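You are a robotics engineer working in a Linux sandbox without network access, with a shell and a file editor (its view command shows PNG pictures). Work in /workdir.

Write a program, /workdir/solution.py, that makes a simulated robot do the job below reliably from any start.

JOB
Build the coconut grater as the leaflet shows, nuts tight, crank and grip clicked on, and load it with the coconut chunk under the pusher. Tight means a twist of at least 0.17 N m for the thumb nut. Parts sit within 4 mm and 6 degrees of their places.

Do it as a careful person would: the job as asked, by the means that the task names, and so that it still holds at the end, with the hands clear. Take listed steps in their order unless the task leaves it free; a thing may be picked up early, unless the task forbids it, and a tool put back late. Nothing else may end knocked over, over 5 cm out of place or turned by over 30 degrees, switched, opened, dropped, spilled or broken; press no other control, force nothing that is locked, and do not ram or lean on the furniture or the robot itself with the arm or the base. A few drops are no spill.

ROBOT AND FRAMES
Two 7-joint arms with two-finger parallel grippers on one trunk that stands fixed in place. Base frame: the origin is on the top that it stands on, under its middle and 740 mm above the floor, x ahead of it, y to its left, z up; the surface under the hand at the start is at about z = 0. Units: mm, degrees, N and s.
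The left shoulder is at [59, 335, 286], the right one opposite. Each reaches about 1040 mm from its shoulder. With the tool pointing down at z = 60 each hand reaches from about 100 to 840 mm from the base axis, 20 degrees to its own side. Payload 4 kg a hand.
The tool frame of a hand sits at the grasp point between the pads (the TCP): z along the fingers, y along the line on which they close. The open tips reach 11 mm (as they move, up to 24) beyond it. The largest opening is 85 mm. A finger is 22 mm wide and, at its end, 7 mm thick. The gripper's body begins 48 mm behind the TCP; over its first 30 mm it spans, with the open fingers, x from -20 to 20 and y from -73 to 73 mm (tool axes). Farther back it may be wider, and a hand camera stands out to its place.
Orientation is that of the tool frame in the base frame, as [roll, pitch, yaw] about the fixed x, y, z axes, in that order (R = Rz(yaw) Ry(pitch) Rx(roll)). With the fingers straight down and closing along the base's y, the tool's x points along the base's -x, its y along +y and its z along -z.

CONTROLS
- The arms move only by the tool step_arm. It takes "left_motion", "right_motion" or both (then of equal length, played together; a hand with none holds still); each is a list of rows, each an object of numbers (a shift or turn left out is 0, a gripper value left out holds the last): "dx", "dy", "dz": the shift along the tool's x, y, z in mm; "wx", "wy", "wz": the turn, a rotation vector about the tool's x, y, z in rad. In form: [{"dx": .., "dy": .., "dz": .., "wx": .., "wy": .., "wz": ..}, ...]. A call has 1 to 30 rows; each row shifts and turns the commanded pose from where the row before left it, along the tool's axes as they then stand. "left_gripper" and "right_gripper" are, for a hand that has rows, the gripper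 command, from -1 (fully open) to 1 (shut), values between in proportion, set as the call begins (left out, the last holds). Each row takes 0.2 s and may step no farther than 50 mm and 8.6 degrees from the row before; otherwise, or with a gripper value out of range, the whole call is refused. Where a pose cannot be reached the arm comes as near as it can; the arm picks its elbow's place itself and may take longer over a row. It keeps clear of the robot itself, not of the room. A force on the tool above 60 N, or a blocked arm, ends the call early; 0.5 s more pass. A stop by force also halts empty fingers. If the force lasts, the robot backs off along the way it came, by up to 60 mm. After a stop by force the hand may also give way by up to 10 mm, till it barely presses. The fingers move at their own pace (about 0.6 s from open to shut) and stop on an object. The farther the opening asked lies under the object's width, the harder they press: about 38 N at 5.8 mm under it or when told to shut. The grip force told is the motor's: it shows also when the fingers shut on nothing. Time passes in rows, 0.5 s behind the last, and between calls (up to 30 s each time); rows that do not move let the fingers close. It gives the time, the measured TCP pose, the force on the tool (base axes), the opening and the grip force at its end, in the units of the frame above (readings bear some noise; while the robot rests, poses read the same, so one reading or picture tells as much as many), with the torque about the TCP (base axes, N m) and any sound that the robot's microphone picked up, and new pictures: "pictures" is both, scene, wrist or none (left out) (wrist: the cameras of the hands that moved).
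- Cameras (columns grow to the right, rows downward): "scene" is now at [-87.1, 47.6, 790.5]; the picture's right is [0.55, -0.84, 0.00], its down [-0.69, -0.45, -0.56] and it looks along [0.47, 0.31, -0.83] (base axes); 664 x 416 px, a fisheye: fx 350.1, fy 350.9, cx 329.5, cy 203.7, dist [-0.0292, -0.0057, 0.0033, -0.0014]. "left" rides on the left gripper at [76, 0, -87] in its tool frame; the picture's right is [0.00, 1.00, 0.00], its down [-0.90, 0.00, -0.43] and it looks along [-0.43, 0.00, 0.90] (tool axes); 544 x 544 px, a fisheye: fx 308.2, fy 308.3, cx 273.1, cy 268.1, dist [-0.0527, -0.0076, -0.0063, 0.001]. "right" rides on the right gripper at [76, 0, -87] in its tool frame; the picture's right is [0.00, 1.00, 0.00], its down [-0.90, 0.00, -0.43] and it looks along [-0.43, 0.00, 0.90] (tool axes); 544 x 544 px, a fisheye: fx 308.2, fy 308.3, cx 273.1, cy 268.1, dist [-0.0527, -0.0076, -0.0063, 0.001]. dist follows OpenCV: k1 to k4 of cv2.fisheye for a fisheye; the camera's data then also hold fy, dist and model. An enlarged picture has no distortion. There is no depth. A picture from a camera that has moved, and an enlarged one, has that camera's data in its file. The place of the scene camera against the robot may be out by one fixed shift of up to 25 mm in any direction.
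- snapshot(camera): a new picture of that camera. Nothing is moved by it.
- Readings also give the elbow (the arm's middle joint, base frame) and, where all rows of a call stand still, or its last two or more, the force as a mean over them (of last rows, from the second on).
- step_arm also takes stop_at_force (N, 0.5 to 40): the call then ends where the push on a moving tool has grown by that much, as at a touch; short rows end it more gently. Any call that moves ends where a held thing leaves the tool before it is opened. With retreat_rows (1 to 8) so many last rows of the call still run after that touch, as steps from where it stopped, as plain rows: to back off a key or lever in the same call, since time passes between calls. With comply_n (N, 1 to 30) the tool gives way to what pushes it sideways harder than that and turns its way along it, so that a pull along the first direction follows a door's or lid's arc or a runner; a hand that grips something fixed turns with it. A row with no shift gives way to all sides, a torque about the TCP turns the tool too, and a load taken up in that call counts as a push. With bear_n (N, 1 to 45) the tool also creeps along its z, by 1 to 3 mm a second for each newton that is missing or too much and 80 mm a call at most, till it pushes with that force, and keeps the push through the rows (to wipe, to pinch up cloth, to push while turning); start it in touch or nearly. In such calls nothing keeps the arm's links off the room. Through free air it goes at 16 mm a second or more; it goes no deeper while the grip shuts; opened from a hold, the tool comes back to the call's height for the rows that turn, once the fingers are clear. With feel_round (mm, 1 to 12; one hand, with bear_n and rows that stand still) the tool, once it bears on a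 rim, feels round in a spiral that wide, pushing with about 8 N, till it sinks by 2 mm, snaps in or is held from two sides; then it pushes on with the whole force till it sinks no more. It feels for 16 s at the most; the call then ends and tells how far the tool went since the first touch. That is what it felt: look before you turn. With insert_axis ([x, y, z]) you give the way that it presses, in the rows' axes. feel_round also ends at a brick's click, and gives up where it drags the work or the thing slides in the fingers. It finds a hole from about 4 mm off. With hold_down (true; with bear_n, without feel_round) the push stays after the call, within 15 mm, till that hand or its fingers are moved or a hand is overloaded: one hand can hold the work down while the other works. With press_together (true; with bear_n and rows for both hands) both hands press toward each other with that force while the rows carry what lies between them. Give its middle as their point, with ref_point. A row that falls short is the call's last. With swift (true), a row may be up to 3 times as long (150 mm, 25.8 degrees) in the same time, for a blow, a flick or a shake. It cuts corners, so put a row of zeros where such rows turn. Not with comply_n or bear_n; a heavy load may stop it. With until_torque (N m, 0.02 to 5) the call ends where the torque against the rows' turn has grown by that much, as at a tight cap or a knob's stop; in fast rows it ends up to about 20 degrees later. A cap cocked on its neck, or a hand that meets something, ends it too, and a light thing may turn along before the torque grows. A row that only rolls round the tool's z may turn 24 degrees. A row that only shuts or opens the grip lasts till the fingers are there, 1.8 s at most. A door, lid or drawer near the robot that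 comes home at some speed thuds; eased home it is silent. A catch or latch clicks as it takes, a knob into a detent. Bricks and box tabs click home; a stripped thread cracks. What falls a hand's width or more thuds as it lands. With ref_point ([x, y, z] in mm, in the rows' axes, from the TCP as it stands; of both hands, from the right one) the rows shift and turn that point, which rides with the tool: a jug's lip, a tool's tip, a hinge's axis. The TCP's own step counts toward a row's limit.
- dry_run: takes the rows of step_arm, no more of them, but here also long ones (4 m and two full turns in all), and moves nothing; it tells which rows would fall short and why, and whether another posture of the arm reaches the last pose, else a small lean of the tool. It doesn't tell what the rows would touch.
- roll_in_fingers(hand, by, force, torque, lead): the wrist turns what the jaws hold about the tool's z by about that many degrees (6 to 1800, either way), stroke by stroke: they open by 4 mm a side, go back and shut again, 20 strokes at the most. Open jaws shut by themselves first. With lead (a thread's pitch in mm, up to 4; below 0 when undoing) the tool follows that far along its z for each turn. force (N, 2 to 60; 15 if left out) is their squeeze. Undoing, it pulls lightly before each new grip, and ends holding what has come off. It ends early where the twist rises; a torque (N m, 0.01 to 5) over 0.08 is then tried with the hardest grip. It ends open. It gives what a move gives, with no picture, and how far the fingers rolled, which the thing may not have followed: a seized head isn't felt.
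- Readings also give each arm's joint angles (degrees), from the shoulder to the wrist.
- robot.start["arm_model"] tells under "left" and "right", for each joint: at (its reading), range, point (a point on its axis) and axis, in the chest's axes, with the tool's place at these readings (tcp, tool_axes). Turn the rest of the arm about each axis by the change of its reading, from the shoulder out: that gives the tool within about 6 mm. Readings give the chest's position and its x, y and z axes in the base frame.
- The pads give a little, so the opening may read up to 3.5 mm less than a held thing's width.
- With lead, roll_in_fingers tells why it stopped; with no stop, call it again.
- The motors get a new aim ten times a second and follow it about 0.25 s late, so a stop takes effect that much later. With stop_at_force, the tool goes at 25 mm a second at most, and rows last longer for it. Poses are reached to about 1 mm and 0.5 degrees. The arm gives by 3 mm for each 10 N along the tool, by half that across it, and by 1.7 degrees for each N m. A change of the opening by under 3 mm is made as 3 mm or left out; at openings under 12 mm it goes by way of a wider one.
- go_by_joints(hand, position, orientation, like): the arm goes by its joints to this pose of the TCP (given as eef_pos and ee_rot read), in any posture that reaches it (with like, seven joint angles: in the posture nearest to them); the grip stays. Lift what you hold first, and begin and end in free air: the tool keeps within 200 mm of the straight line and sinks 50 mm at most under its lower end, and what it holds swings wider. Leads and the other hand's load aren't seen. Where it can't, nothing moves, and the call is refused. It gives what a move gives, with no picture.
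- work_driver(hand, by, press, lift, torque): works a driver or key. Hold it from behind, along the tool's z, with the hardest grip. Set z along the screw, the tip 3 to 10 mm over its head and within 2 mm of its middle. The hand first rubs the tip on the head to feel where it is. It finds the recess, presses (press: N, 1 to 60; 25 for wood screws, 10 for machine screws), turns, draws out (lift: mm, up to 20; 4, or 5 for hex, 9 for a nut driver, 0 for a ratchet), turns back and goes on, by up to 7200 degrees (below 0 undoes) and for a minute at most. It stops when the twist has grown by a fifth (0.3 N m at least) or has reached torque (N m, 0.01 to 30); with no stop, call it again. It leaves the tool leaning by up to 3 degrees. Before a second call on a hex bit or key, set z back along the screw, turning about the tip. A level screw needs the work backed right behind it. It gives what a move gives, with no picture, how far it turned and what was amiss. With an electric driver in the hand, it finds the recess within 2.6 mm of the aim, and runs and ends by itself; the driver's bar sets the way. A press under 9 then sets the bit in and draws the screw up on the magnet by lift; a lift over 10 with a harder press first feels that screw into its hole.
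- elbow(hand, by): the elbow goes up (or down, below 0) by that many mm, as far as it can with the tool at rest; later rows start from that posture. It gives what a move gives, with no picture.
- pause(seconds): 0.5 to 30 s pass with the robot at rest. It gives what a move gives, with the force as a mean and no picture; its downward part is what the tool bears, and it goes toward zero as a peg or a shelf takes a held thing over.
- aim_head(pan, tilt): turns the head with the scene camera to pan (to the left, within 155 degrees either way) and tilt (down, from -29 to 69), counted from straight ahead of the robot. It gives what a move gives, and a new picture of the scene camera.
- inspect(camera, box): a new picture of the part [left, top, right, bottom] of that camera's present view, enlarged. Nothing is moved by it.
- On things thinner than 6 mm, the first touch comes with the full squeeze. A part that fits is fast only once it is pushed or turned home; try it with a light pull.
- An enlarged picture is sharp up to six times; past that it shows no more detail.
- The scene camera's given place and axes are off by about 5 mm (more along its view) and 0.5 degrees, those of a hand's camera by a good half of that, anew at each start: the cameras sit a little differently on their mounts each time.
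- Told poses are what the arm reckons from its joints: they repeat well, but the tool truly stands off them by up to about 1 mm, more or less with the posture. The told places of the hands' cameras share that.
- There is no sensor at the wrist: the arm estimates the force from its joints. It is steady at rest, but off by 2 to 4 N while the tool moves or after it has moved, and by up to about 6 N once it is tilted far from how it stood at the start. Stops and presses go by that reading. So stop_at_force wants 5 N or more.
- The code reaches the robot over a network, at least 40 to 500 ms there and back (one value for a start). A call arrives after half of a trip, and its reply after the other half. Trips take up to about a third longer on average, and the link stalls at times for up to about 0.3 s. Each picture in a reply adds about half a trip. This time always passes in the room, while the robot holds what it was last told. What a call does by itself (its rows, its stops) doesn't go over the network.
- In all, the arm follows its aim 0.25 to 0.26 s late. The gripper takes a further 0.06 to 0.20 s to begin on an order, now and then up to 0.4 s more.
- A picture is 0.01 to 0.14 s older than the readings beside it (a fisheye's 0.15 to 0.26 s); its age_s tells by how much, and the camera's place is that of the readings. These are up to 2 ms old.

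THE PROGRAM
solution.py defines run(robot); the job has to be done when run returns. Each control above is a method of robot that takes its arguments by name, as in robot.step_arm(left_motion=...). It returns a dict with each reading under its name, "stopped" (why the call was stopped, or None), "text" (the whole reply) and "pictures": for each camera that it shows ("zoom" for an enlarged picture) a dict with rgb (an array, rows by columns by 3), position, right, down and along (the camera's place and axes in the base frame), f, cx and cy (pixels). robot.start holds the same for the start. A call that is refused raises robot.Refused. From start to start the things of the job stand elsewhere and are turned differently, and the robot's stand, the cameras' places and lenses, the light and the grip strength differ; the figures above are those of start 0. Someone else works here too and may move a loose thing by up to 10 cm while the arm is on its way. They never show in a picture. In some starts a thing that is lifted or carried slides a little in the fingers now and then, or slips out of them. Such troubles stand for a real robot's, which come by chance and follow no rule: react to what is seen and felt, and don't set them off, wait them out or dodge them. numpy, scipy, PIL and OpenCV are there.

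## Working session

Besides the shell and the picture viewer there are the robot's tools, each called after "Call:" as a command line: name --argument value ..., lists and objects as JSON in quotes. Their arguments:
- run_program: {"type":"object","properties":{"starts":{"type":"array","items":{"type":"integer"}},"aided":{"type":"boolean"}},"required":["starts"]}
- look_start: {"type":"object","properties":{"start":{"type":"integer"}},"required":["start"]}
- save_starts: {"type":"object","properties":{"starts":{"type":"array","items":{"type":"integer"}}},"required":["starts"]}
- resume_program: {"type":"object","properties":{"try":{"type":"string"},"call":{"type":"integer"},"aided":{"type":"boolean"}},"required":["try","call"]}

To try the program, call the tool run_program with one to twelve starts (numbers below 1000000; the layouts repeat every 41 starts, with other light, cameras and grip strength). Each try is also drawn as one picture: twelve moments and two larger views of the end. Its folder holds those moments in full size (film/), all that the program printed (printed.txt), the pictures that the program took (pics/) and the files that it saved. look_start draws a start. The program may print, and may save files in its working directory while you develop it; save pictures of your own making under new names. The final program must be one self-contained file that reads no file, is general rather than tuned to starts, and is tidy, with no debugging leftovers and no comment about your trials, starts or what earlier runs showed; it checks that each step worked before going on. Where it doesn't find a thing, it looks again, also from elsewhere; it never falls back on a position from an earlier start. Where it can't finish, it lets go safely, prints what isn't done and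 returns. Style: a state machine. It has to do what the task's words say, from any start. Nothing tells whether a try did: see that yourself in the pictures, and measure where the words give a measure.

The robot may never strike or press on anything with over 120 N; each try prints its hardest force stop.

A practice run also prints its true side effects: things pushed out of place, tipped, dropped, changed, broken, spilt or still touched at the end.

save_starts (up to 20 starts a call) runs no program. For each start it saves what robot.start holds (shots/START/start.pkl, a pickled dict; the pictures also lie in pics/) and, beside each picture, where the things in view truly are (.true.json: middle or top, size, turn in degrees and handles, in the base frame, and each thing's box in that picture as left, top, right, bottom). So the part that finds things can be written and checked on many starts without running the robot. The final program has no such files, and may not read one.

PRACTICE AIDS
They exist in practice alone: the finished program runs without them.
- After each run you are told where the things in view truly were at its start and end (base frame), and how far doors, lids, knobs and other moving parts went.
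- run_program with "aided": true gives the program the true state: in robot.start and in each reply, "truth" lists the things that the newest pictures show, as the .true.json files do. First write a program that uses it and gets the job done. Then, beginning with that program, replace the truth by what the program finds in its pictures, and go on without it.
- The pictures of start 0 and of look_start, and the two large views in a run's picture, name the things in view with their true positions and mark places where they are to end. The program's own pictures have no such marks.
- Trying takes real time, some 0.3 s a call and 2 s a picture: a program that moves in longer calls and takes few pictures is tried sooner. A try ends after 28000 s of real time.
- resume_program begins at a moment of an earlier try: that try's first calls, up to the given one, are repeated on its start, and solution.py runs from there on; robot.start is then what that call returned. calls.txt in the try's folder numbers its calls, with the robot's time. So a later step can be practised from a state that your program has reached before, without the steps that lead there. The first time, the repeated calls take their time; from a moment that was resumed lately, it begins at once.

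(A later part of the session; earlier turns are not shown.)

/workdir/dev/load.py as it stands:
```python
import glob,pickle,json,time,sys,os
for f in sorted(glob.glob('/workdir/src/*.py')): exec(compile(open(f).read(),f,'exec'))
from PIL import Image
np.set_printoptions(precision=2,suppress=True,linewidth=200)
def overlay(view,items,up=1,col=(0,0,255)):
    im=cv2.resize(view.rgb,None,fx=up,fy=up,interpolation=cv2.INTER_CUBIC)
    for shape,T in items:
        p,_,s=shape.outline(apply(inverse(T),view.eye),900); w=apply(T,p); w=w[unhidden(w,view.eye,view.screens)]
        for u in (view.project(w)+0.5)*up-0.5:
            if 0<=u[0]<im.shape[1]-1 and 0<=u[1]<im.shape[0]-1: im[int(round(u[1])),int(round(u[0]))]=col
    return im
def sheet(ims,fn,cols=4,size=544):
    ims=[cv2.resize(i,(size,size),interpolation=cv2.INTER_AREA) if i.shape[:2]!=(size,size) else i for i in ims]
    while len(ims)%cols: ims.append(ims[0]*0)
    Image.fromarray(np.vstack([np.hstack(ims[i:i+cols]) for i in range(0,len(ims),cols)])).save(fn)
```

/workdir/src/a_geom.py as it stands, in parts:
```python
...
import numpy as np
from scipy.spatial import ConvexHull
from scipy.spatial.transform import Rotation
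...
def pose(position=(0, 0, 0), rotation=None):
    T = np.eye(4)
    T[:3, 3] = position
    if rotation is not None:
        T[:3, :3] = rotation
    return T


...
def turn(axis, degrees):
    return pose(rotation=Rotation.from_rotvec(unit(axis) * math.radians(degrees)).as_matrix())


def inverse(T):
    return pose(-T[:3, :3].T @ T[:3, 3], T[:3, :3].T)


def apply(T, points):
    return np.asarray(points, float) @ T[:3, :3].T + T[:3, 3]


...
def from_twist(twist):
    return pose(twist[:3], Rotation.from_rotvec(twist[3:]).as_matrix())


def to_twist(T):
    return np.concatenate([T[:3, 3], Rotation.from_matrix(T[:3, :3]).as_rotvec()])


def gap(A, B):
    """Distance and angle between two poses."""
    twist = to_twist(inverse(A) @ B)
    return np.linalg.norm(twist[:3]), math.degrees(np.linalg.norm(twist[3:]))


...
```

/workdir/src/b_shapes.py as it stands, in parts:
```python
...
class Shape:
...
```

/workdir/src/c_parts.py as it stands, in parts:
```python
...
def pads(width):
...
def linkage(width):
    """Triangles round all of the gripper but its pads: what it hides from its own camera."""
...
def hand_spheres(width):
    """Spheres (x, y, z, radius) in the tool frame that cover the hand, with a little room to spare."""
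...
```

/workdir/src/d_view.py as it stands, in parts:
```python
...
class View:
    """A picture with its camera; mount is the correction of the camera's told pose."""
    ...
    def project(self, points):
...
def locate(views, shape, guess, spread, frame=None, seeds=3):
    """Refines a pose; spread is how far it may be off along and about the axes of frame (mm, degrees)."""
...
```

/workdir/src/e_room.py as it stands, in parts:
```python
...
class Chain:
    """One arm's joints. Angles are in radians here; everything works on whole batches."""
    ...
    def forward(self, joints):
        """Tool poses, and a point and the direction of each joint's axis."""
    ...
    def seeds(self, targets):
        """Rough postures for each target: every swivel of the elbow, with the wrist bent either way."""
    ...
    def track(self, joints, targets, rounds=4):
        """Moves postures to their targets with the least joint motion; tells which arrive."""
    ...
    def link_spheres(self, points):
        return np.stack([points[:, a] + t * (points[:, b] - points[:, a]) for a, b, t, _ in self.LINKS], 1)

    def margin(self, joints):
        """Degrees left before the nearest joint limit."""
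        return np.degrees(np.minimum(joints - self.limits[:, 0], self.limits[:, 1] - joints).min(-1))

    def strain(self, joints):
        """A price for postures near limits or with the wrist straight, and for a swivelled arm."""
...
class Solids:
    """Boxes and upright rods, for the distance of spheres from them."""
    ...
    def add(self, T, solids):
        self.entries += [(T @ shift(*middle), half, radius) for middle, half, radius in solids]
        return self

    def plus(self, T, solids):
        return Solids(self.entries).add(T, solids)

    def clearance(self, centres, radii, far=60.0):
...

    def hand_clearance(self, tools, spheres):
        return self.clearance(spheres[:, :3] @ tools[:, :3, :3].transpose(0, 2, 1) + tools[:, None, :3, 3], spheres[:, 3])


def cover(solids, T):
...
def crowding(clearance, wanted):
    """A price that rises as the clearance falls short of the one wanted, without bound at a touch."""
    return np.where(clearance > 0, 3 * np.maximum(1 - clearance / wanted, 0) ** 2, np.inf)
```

View /workdir/pics/leaf1.png

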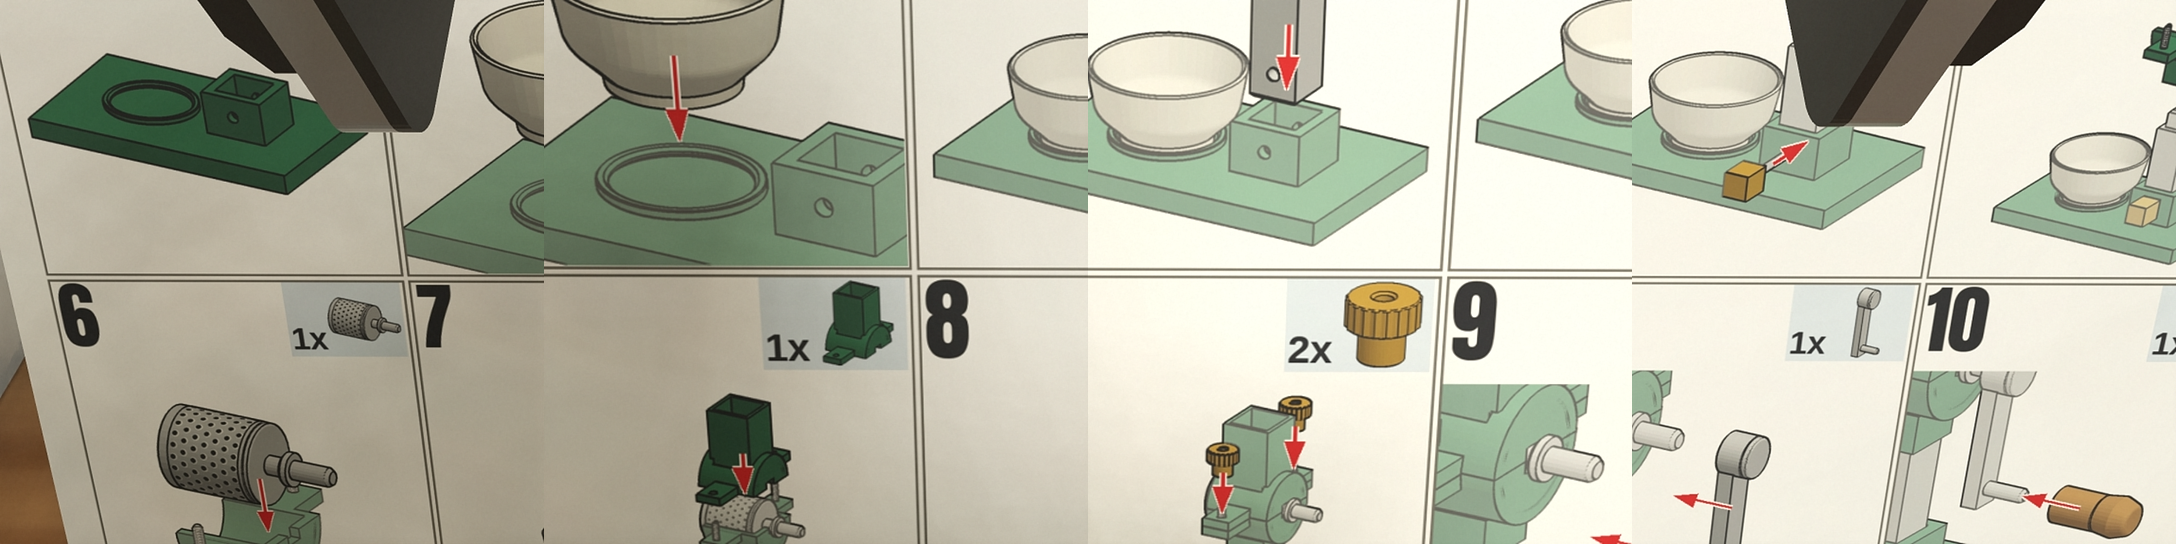

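View /workdir/pics/starts.png

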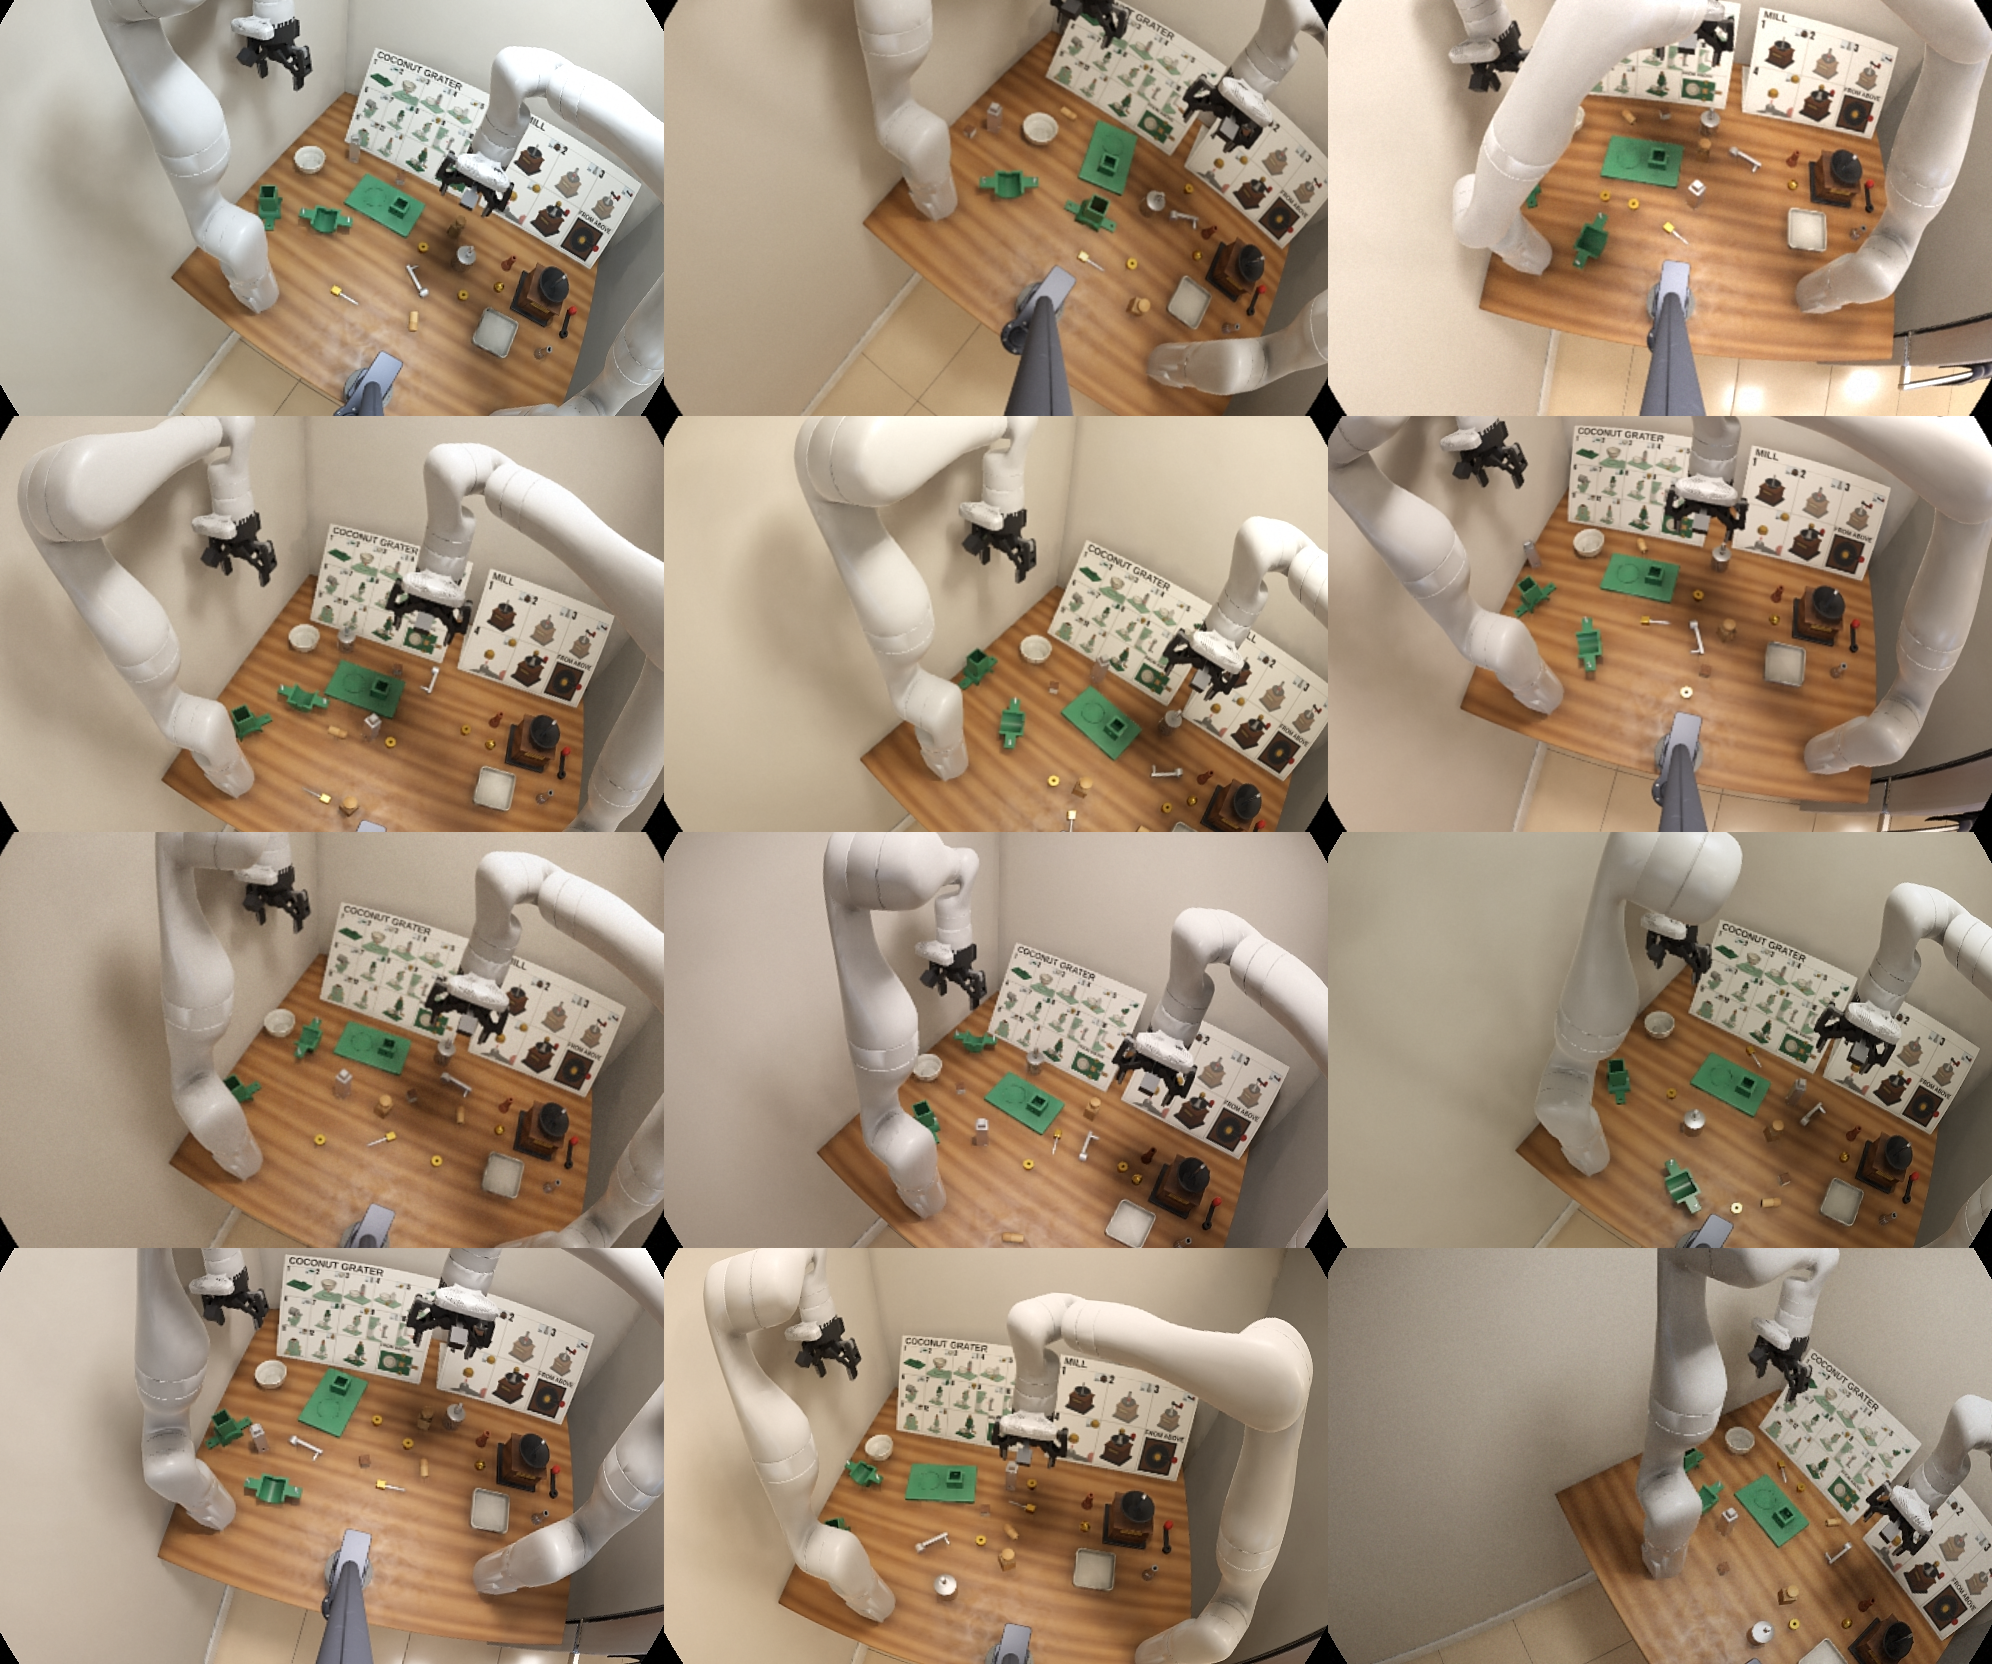

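```bash
cd /workdir; cat dev/ortho.py; cat > dev/t5.py <<'E'
exec(open('/workdir/dev/load.py').read())
import json
for s in range(12):
    th={}
    for c in ('scene','left','right'):
        for t in json.load(open(f'shots/{s}/pics/000_{c}.true.json'))['things']: th[t['name']]=t
    print(s,[(n,th[n]['centre'][:2],th[n]['yaw']) for n in th if n in('scrap tin','brass top nut','green grater base') or 'mill' in n])
ims=[]
for s in (0,2,5,9,10,1):
    st=pickle.load(open(f'shots/{s}/start.pkl','rb')); v=View(st['pictures']['scene'])
    xs=np.arange(900,-200,-2.);ys=np.arange(750,-750,-2.)
    P=np.stack(np.meshgrid(xs,ys,[0.],indexing='ij'),-1)[:,:,0]
    uv=v.project(P).astype(np.float32); im=cv2.remap(v.rgb,uv,None,cv2.INTER_LINEAR)
    for y in range(-700,701,100): im[::4,(750-y)//2]=(0,0,255)
    for x in range(-100,900,100): im[(900-x)//2,::4]=(0,0,255)
    ims.append(im)
Image.fromarray(np.vstack([np.hstack(ims[:3]),np.hstack(ims[3:])])).save('pics/a.jpg')
E
python3 dev/t5.py
```

```text
import pickle
for f in ('a_geom','b_shapes','d_view'): exec(open(f'/workdir/src/{f}.py').read())
from PIL import Image
def ortho(v,res=2.5):
    xs=np.arange(900,-200,-res); ys=np.arange(750,-750,-res)
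    P=np.stack([*np.meshgrid(xs,ys,indexing='ij'),np.zeros((len(xs),len(ys)))],-1)
    im=cv2.remap(v.rgb,v.project(P).astype(np.float32),None,cv2.INTER_LINEAR)
    for x in range(-200,901,100):
        cv2.line(im,(0,int((900-x)/res)),(im.shape[1],int((900-x)/res)),(0,200,255),1); cv2.putText(im,str(x),(0,int((900-x)/res)),0,0.35,(255,0,255))
    for y in range(-700,751,100):
        cv2.line(im,(int((750-y)/res),0),(int((750-y)/res),im.shape[0]),(0,200,255),1); cv2.putText(im,str(y),(int((750-y)/res),12),0,0.35,(255,0,255))
    return im
ims=[]
for s,c in ((2,'scene'),(5,'scene'),(10,'scene'),(2,'left'),(0,'left'),(7,'left')):
    d=pickle.load(open(f'/workdir/shots/{s}/start.pkl','rb')); ims.append(ortho(View(d['pictures'][c])))
Image.fromarray(np.vstack([np.hstack(ims[:3]),np.hstack(ims[3:])])).save('/workdir/pics/a.png')
0 [('green grater base', [435.0, 199.0], -91.0), ('brass top nut', [380.0, -170.0], -90.0), ('scrap tin', [260.0, -205.0], -90.0)]
1 [('green grater base', [414.0, 63.0], -166.0), ('brass top nut', [330.0, -270.0], -90.0)]
2 [('green grater base', [335.0, 115.0], -92.0), ('brass top nut', [330.0, -270.0], -90.0)]
3 [('green grater base', [420.0, 145.0], -90.0), ('brass top nut', [380.0, -220.0], -90.0)]
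4 [('green grater base', [380.0, 103.0], -99.0), ('brass top nut', [330.0, -220.0], -90.0)]
5 [('green grater base', [420.0, 195.0], -90.0), ('brass top nut', [380.0, -170.0], -90.0), ('scrap tin', [260.0, -205.0], -90.0)]
6 [('green grater base', [482.0, 176.0], -87.0), ('brass top nut', [380.0, -220.0], -90.0), ('scrap tin', [260.0, -255.0], -90.0)]
7 [('green grater base', [424.0, 295.0], -92.0), ('brass top nut', [380.0, -70.0], -90.0), ('pimento mill', [400.0, -180.0], -90.0)]
8 [('green grater base', [420.0, 145.0], -90.0), ('brass top nut', [380.0, -220.0], -90.0)]
9 [('green grater base', [417.0, 136.0], -11.0), ('brass top nut', [330.0, -270.0], -90.0)]
10 [('green grater base', [426.0, 280.0], -79.0), ('brass top nut', [380.0, -120.0], -90.0), ('scrap tin', [260.0, -155.0], -90.0)]
11 [('green grater base', [370.0, 295.0], -90.0), ('brass top nut', [330.0, -70.0], -90.0), ('pimento mill', [350.0, -180.0], -90.0)]
```

View /workdir/pics/a.jpg

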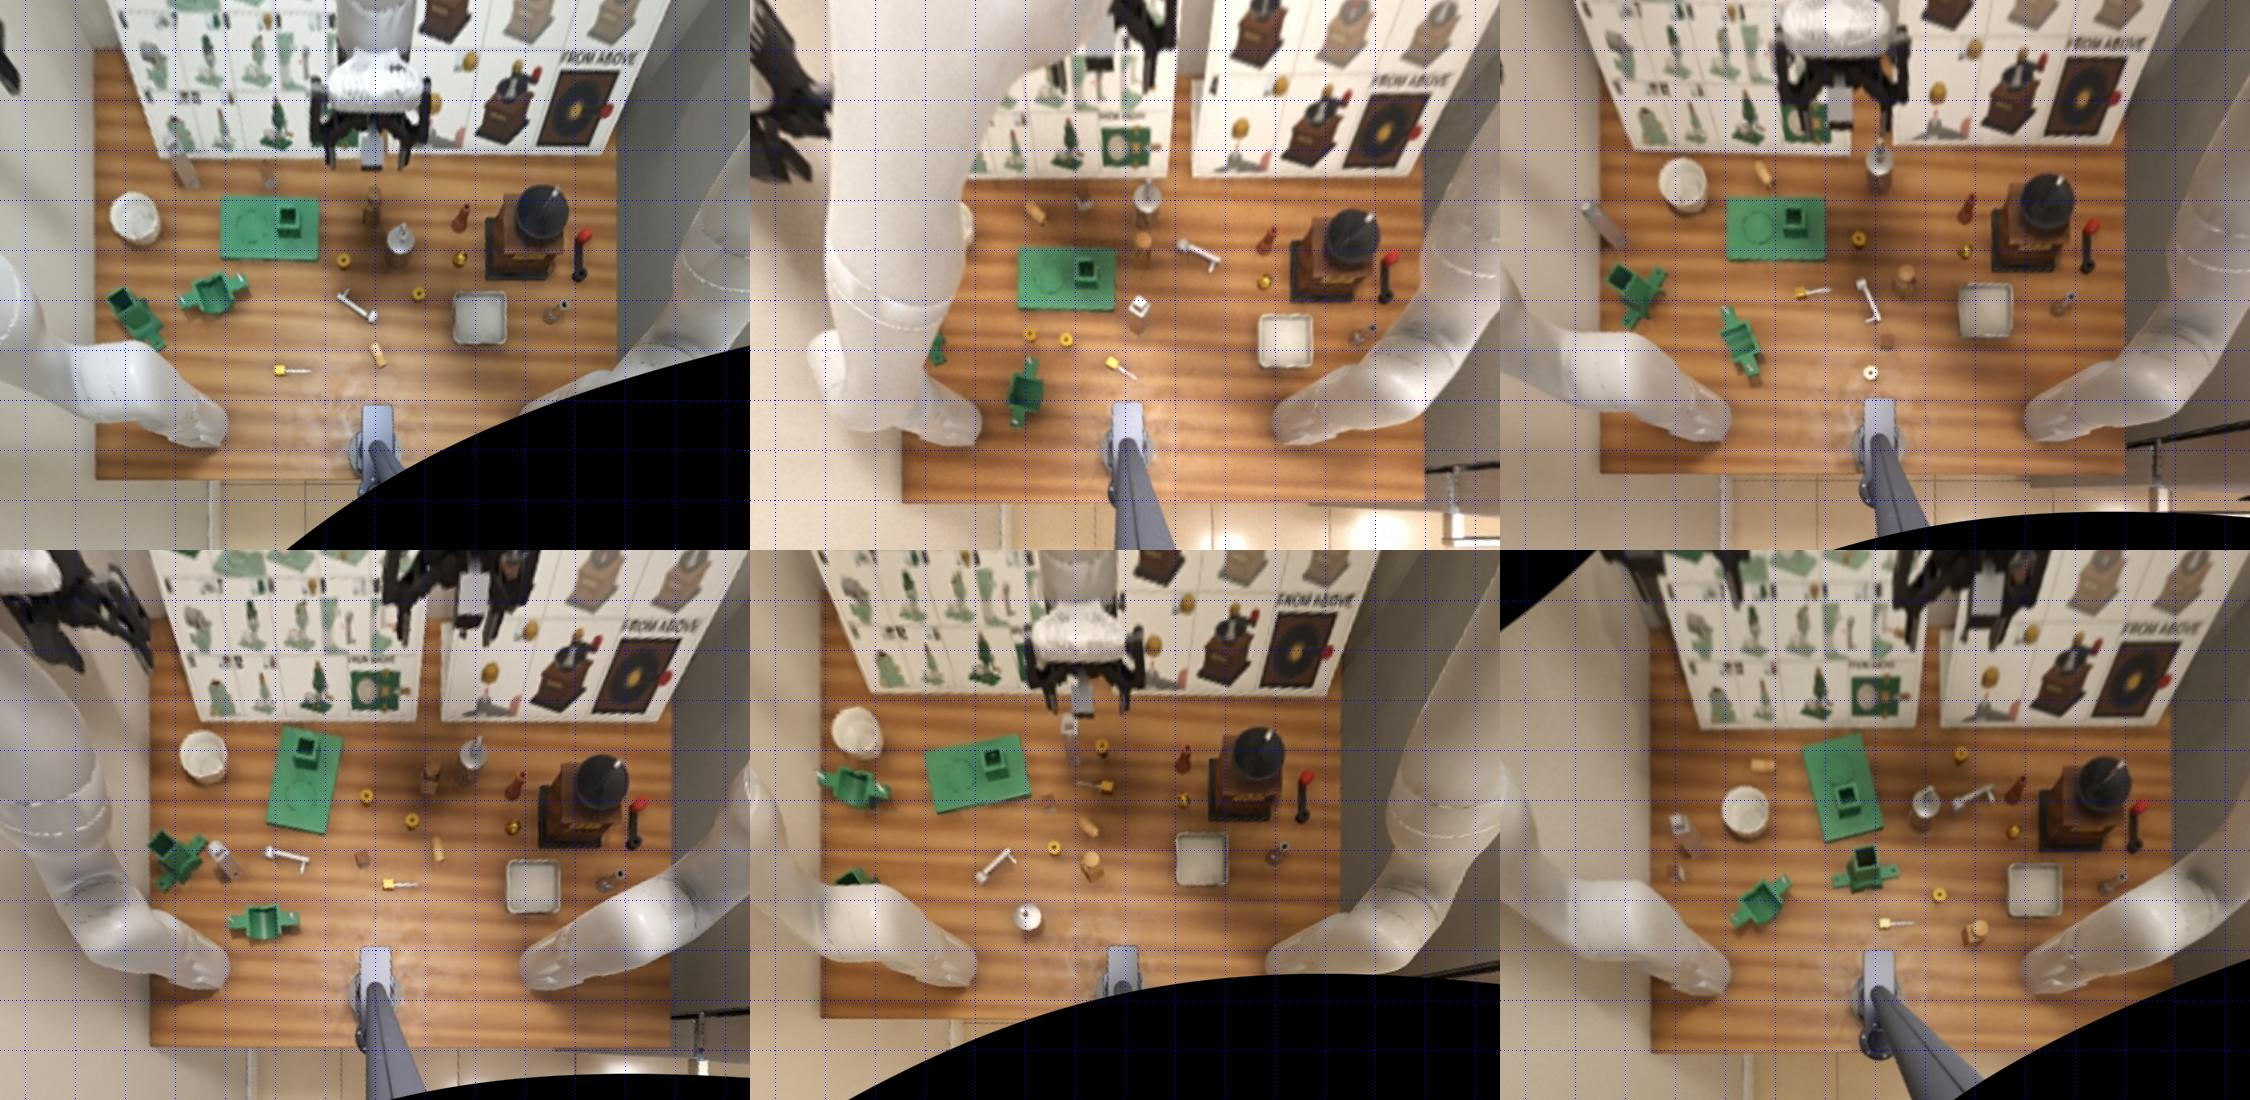

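```bash
cd /workdir; cat > dev/t6.py <<'E'
exec(open('/workdir/dev/load.py').read())
V=pickle.load(open('runs/005_start0/views.pkl','rb'))
D=pickle.load(open('dev/dims2.pkl','rb')); print(type(D),len(D)); print(D[2] if not isinstance(D,dict) else D.keys())
shape=Shape(pads(85.1)); ims=[]
for h in('left','right'):
  for v in [v for v in V if v['h']==h][::5]:
    if v.get('full') is None: continue
    view=View(v['full']); tool=pose(v['p'],v['R'])
    view.screens=apply(tool,linkage(85.1))
    T,s=locate([view],shape,tool,(2.5,2.5,2.5,.3,.3,.3),frame=view.told)
    m=inverse(view.told)@tool@inverse(T)@view.told; t=to_twist(m)
    print(h,v['name'],round(s,2),t[:3],np.degrees(t[3:]))
    if len(ims)<2: ims.append(overlay(view,[(shape,T)],3)[3*250:3*500,3*100:3*450])
Image.fromarray(np.vstack(ims)).save('pics/a.jpg')
E
python3 dev/t6.py
```

```text
<class 'tuple'> 4
{'left': array([[ 1.  ,  0.  ,  0.  ,  0.5 ],
       [-0.  ,  1.  ,  0.  ,  0.7 ],
       [-0.  , -0.  ,  1.  ,  1.58],
       [ 0.  ,  0.  ,  0.  ,  1.  ]]), 'right': array([[ 1.  ,  0.  , -0.  , -1.13],
       [-0.  ,  1.  , -0.  , -2.54],
       [ 0.  ,  0.  ,  1.  , -1.26],
       [ 0.  ,  0.  ,  0.  ,  1.  ]])}
left green grater base 0.98 [1.32 1.37 2.15] [-0.02  0.04 -0.04]
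left green grater base 0.91 [0.84 1.01 1.86] [ 0.02  0.07 -0.01]
left white catch bowl 0.96 [1.55 1.22 2.  ] [0.01 0.07 0.08]
left square post 0.98 [1.04 1.03 1.9 ] [ 0.04  0.13 -0.02]
left drum cradle 0.98 [1.09 1.29 2.19] [-0.03  0.08  0.04]
left feed hood 0.98 [ 0.88  1.   -1.9 ] [-0.01  0.03 -0.04]
left coconut chunk 0.99 [ 0.75  1.08 -1.51] [-0.01  0.1   0.02]
right lock pin 0.91 [-1.54 -2.47 -0.58] [ 0.1  -0.   -0.03]
right grater drum 0.9 [-0.83 -2.31 -0.92] [0.07 0.02 0.04]
right wooden pusher 0.89 [-1.38 -2.27 -0.64] [ 0.07 -0.02 -0.01]
right wooden pusher 0.98 [-1.24 -1.88  0.23] [ 0.08 -0.04 -0.  ]
right thumb nut 0.98 [-1.06 -2.14 -0.22] [ 0.08  0.02 -0.03]
right grater crank 0.99 [-0.52 -1.94  0.54] [ 0.05 -0.03  0.03]
right crank grip 0.94 [-0.48 -2.01  0.22] [ 0.07 -0.06  0.  ]
```

View /workdir/pics/a.jpg

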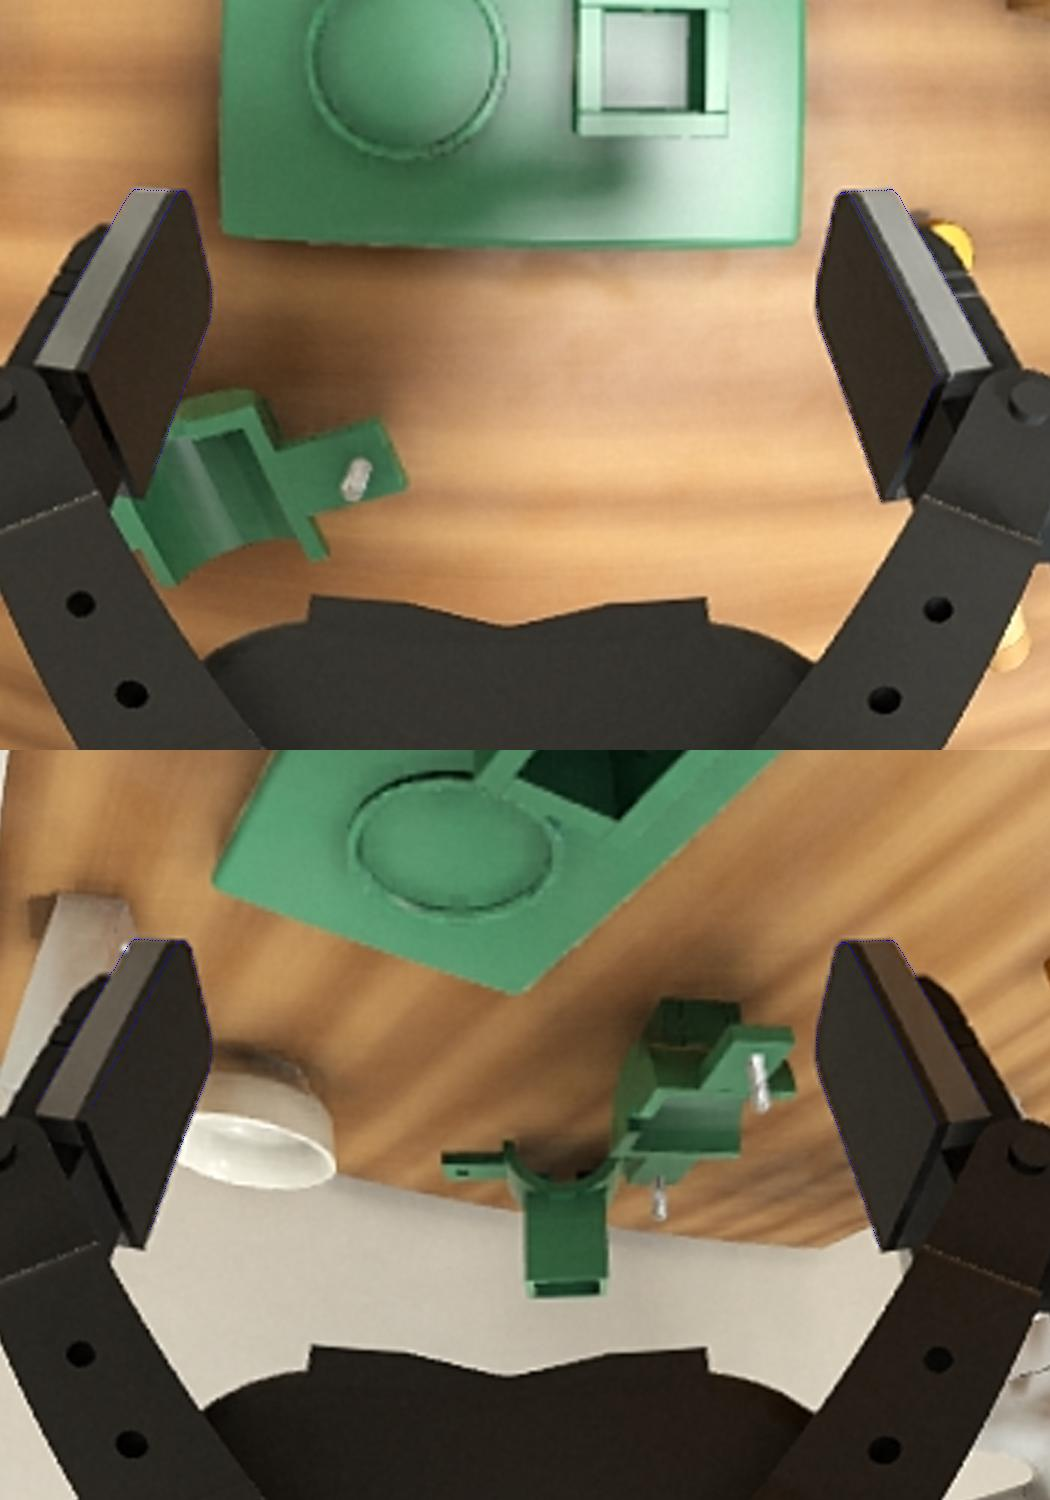

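```bash
cd /workdir; cat > src/f_arm.py <<'E'
# ----------------------------------------------------------------------------
# Moving an arm and looking through its camera.
# ----------------------------------------------------------------------------

class Link:
    """The robot and its latest readings."""

    def __init__(self, robot):
        self.robot, self.readings = robot, dict(robot.start)

    def call(self, control, **arguments):
        reply = getattr(self.robot, control)(**arguments)
        self.readings.update(reply)
        return reply


def between(A, B, shares):
    """Poses on the straight way from A to B."""
    twist = to_twist(inverse(A) @ B)
    return [A @ from_twist(share * twist) for share in shares]


def eased(A, B, stride):
    """Rows of at most stride mm and a few degrees from A to B, starting and ending gently."""
    distance, angle = gap(A, B)
    count = math.ceil(max(distance / stride, angle / 4.5, 1e-3))
    weights = np.array([0.5] + [1.0] * (count - 1) + [0.35, 0.15])
    return between(A, B, np.cumsum(weights) / weights.sum())


def paced(A, B, stride):
    count = math.ceil(max(gap(A, B)[0] / stride, gap(A, B)[1] / 3, 1e-3))
    return between(A, B, np.arange(1, count + 1) / count)


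class Arm:
    def __init__(self, link, side):
        self.link, self.side = link, side
        self.chain = Chain(link.readings, side)
        self.aim = self.tool
        self.lens = View(link.readings['pictures'][side])
        self.camera = inverse(self.tool) @ self.lens.told
        self.mount = np.eye(4)
        self.load = np.zeros((0, 4))

    def reading(self, name):
        return np.array(self.link.readings[f'{self.side}_{name}'], float)

    @property
    def tool(self):
        return pose(self.reading('eef_pos'), Rotation.from_euler('xyz', self.reading('ee_rot'), degrees=True).as_matrix())

    @property
    def joints(self):
        return np.radians(self.reading('joint angles'))

    @property
    def width(self):
        return float(np.clip(self.reading('grip_width'), 0, OPEN))

    @property
    def force(self):
        return self.reading('wrist_force')

    def spheres(self):
        return np.concatenate([hand_spheres(self.width), self.load])

    def follow(self, poses, width=None, **options):
        """Goes through the poses, one a row. Tells why the arm was stopped, if it was."""
        if width is not None:
            options[f'{self.side}_gripper'] = float(np.clip(1 - 2 * width / OPEN, -1, 1))
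        for first in range(0, len(poses), 30):
            rows = []
            for T in poses[first:first + 30]:
                twist = to_twist(inverse(self.aim) @ T).round(7)
                rows.append(dict(zip(('dx', 'dy', 'dz', 'wx', 'wy', 'wz'), twist.tolist())))
                self.aim = T
            stopped = self.link.call('step_arm', **{f'{self.side}_motion': rows}, **options)['stopped']
            if stopped:
                self.aim = self.tool
                return stopped
        return None

    def glide(self, *targets, stride=28.0, width=None):
        """Goes through free air, straight from target to target."""
        poses = [T for A, B in zip((self.aim, *targets), targets) for T in eased(A, B, stride)]
        stopped = self.follow(poses + poses[-1:], width)
        if stopped or gap(self.tool, targets[-1])[0] > 4:
            self.aim = self.tool
            raise Mishap(f'the {self.side} arm did not get through')

    def feel(self, target, force, stride=5.0):
        """Goes slowly toward the target; tells whether something stopped it."""
        return bool(self.follow(paced(self.aim, target, stride), stop_at_force=force))

    def set_jaws(self, width):
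        self.follow([self.aim] * 3, width)

    def go(self, joints):
        """Goes to a posture by the joints."""
        T = self.chain.forward(joints[None])[0][0]
        angles = Rotation.from_matrix(T[:3, :3]).as_euler('xyz', degrees=True)
        try:
            stopped = self.link.call('go_by_joints', hand=self.side, position=T[:3, 3].tolist(),
                                     orientation=angles.tolist(), like=np.degrees(joints).tolist())['stopped']
        except self.link.robot.Refused:
            return False
        self.aim = self.tool
        if stopped:
            raise Mishap(f'the {self.side} arm was stopped on its way')
        return True

    def look(self, points):
        """An enlarged picture that holds these points."""
        self.lens.pose = self.tool @ self.camera @ self.mount
        pixels = np.clip(self.lens.project(points), 0, self.lens.size - 1)
        side = int(np.clip(np.ptp(pixels, axis=0).max() + 24, 110, self.lens.size.min()))
        corner = np.clip((pixels.min(0) + pixels.max(0) - side) // 2, 0, self.lens.size - side).astype(int)
        reply = self.link.call('inspect', camera=self.side, box=[*corner.tolist(), *(corner + side).tolist()])
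        view = View(reply['pictures']['zoom'], self.mount)
        view.screens = apply(self.tool, np.concatenate([linkage(self.width), Shape(pads(self.width)).triangles]))
        return view

    def calibrate(self):
        """Finds how the camera sits on the hand from where it sees the open pads."""
        shape = Shape(pads(float(self.reading('grip_width'))))
        self.mount = np.eye(4)
        view = self.look(apply(self.tool, shape.corners))
        view.screens = apply(self.tool, linkage(self.width))
        seen, score = locate([view], shape, self.tool, (2.5, 2.5, 2.5, 0.25, 0.25, 0.25), view.told)
        if score > 0.6:
            self.mount = inverse(view.told) @ self.tool @ inverse(seen) @ view.told
        return score > 0.6


class Mishap(Exception):
    """Something did not go as planned."""


E
cat > src/g_plan.py <<'E'
# ----------------------------------------------------------------------------
# Planning: which hand takes a part how, and the way from posture to posture.
# ----------------------------------------------------------------------------

@dataclass
class Postures:
    """Postures from which an arm can follow paths: which path, the joints at its ends, the price."""
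    path: np.ndarray
    first: np.ndarray
    last: np.ndarray
    price: np.ndarray


def sweep(paths, stride=14.0):
    """Paths (count, keys, 4, 4) with poses added between their keys, which differ little in turn."""
    legs = []
    for k in range(paths.shape[1] - 1):
        A, B = paths[:, k, None], paths[:, k + 1, None]
        count = math.ceil(np.linalg.norm((B - A)[..., :3, 3], axis=-1).max() / stride) + 1
        legs.append(A + np.linspace(0, 1, count)[:, None, None] * (B - A))
    return np.concatenate(legs, 1)


def placed(spheres, tools):
    return spheres[:, :3] @ np.swapaxes(tools[..., :3, :3], -1, -2) + tools[..., None, :3, 3]


def room_for(paths, spheres, solids):
    """The least clearance of spheres that ride along each path."""
    centres = placed(spheres, sweep(paths))
    return solids.clearance(centres.reshape(-1, len(spheres), 3), spheres[:, 3], 25).reshape(len(paths), -1).min(1)


def above_table(paths, spheres):
    return (placed(spheres, paths)[..., 2] - spheres[:, 3]).min((1, 2))


def arm_clearance(chain, tools, links, solids):
    """How far the links are from the room and the table, and the hand from the upper arm."""
    hand = placed(np.array([(0, 0, -20, 0), (0, 0, -120, 0), (70, 0, -130, 0)]), tools)
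    own = np.linalg.norm(hand[:, :, None] - links[:, None, :3], axis=3).min((1, 2)) - 125
    return np.minimum.reduce([solids.clearance(links, chain.radii), (links[..., 2] - chain.radii).min(1), own])


def postures(arm, paths, prices, solids, most=60):
    """Finds and prices the postures for the cheapest paths."""
    chain = arm.chain
    chosen = np.argsort(prices)[:most]
    chosen = chosen[np.isfinite(prices[chosen])]
    if not len(chosen):
        return Postures(chosen, np.zeros((0, 7)), np.zeros((0, 7)), np.zeros(0))
    index, joints = chain.seeds(paths[chosen, 0])
    path, first, price = chosen[index], None, np.zeros(len(index))
    for k in range(paths.shape[1] if len(path) else 0):
        joints, arrived, links = chain.track(joints, paths[path, k])
        here = chain.strain(joints) + crowding(arm_clearance(chain, paths[path, k], links, solids) - 8, 45)
        price = np.maximum(price, np.where(arrived & (chain.margin(joints) > 6), here, np.inf))
        first = joints if first is None else first
    good = np.isfinite(price)
    return Postures(path[good], (joints if first is None else first)[good], joints[good], price[good] + prices[path[good]])


def effort(a, b):
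    """A price for the joint travel from each of the postures a to each of b."""
    return (np.abs(a[:, None] - b) * (1.0, 1.0, 0.8, 0.8, 0.4, 0.5, 0.25)).sum(2) * 0.3


def leg_prices(arm, starts, ends, solids):
    """Prices moves of the joints from starts to ends; one that the robot would not make directly is barred."""
    chain, spheres = arm.chain, arm.spheres()
    count = int(np.clip(np.abs(ends - starts).max() * 10, 8, 30))
    shares = np.linspace(0, 1, count)[:, None]
    joints = starts[:, None] + shares * (ends - starts)[:, None]
    tools, points, _ = chain.forward(joints.reshape(-1, 7))
    centres = placed(spheres, tools)
    clearance = np.minimum.reduce([solids.clearance(centres, spheres[:, 3]), (centres[..., 2] - spheres[:, 3]).min(1),
                                   arm_clearance(chain, tools, chain.link_spheres(points), solids)])
    clearance = clearance.reshape(len(starts), count)
    at_ends = clearance[:, :1] + shares.T * (clearance[:, -1:] - clearance[:, :1])
    needed = np.minimum(at_ends - 5, 20)
    way = tools[:, :3, 3].reshape(len(starts), count, 3)
    stray = np.linalg.norm(way - (way[:, :1] + shares * (way[:, -1:] - way[:, :1])), axis=2).max(1)
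    sink = np.minimum(way[:, 0, 2], way[:, -1, 2]) - way[..., 2].min(1)
    price = 1 + 0.3 * np.abs(ends - starts).max(1) + 6 * (np.maximum(1 - clearance / 50, 0) ** 2).mean(1)
    return np.where((clearance > needed).all(1) & (stray < 170) & (sink < 35), price, np.inf)


def waypoints(arm, start, goal):
    """Postures between two others, with the hand raised or drawn toward the free middle of the room."""
    chain = arm.chain
    shares = np.linspace(0, 1, 5)[:, None]
    joints = start + shares * (goal - start)
    tools = chain.forward(joints)[0]
    line = tools[0, :3, 3] + shares * (tools[-1, :3, 3] - tools[0, :3, 3])
    middle = np.array([360, 0.45 * chain.points[0, 1], 430])
    raised = np.column_stack([line[:, :2], np.maximum(line[:, 2] + 90, 350)])
    targets = np.tile(tools, (3, 1, 1))
    targets[:, :3, 3] = np.concatenate([raised, (raised + middle) / 2, np.tile(middle, (5, 1))])
    found, arrived, _ = chain.track(np.tile(joints, (3, 1)), targets, 8)
    found = np.concatenate([joints[1:-1], found[arrived]])
    return found[chain.margin(found) > 8]


def route(arm, start, goal, solids):
    """The postures by which the arm gets from start to goal, or None."""
    if leg_prices(arm, start[None], goal[None], solids)[0] < 3.2:
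        return [goal]
    nodes = np.concatenate([start[None], waypoints(arm, start, goal), goal[None]])
    prices = np.full((len(nodes),) * 2, np.inf)
    prices[0, 1:] = leg_prices(arm, np.tile(start, (len(nodes) - 1, 1)), nodes[1:], solids)
    prices[1:-1, -1] = leg_prices(arm, nodes[1:-1], np.tile(goal, (len(nodes) - 2, 1)), solids)
    if min(prices[0, -1], (prices[0] + prices[:, -1]).min()) > 6:
        for k in range(1, len(nodes) - 1):
            prices[k, 1:-1] = leg_prices(arm, np.tile(nodes[k], (len(nodes) - 2, 1)), nodes[1:-1], solids)
    totals, before = dijkstra(np.where(np.isfinite(prices), prices, 0), indices=0, return_predecessors=True)
    if not np.isfinite(totals[-1]):
        return None
    way = [len(nodes) - 1]
    while before[way[0]] > 0:
        way.insert(0, before[way[0]])
    return list(nodes[way])


E
sed -i 's/^from scipy.spatial import ConvexHull/from scipy.sparse.csgraph import dijkstra\nfrom scipy.spatial import ConvexHull/' src/a_geom.py
python3 - <<'E'
import re
s=open('/workdir/src/e_room.py').read()
s=s.replace('''
    def hand_clearance(self, tools, spheres):
        return self.clearance(spheres[:, :3] @ tools[:, :3, :3].transpose(0, 2, 1) + tools[:, None, :3, 3], spheres[:, 3])
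''','')
s=s.replace('''    def plus(self, T, solids):
        return Solids(self.entries).add(T, solids)
''','''    def __add__(self, other):
        return Solids(self.entries + other.entries)
''')
open('/workdir/src/e_room.py','w').write(s)
E
```

```text
(no output)
```

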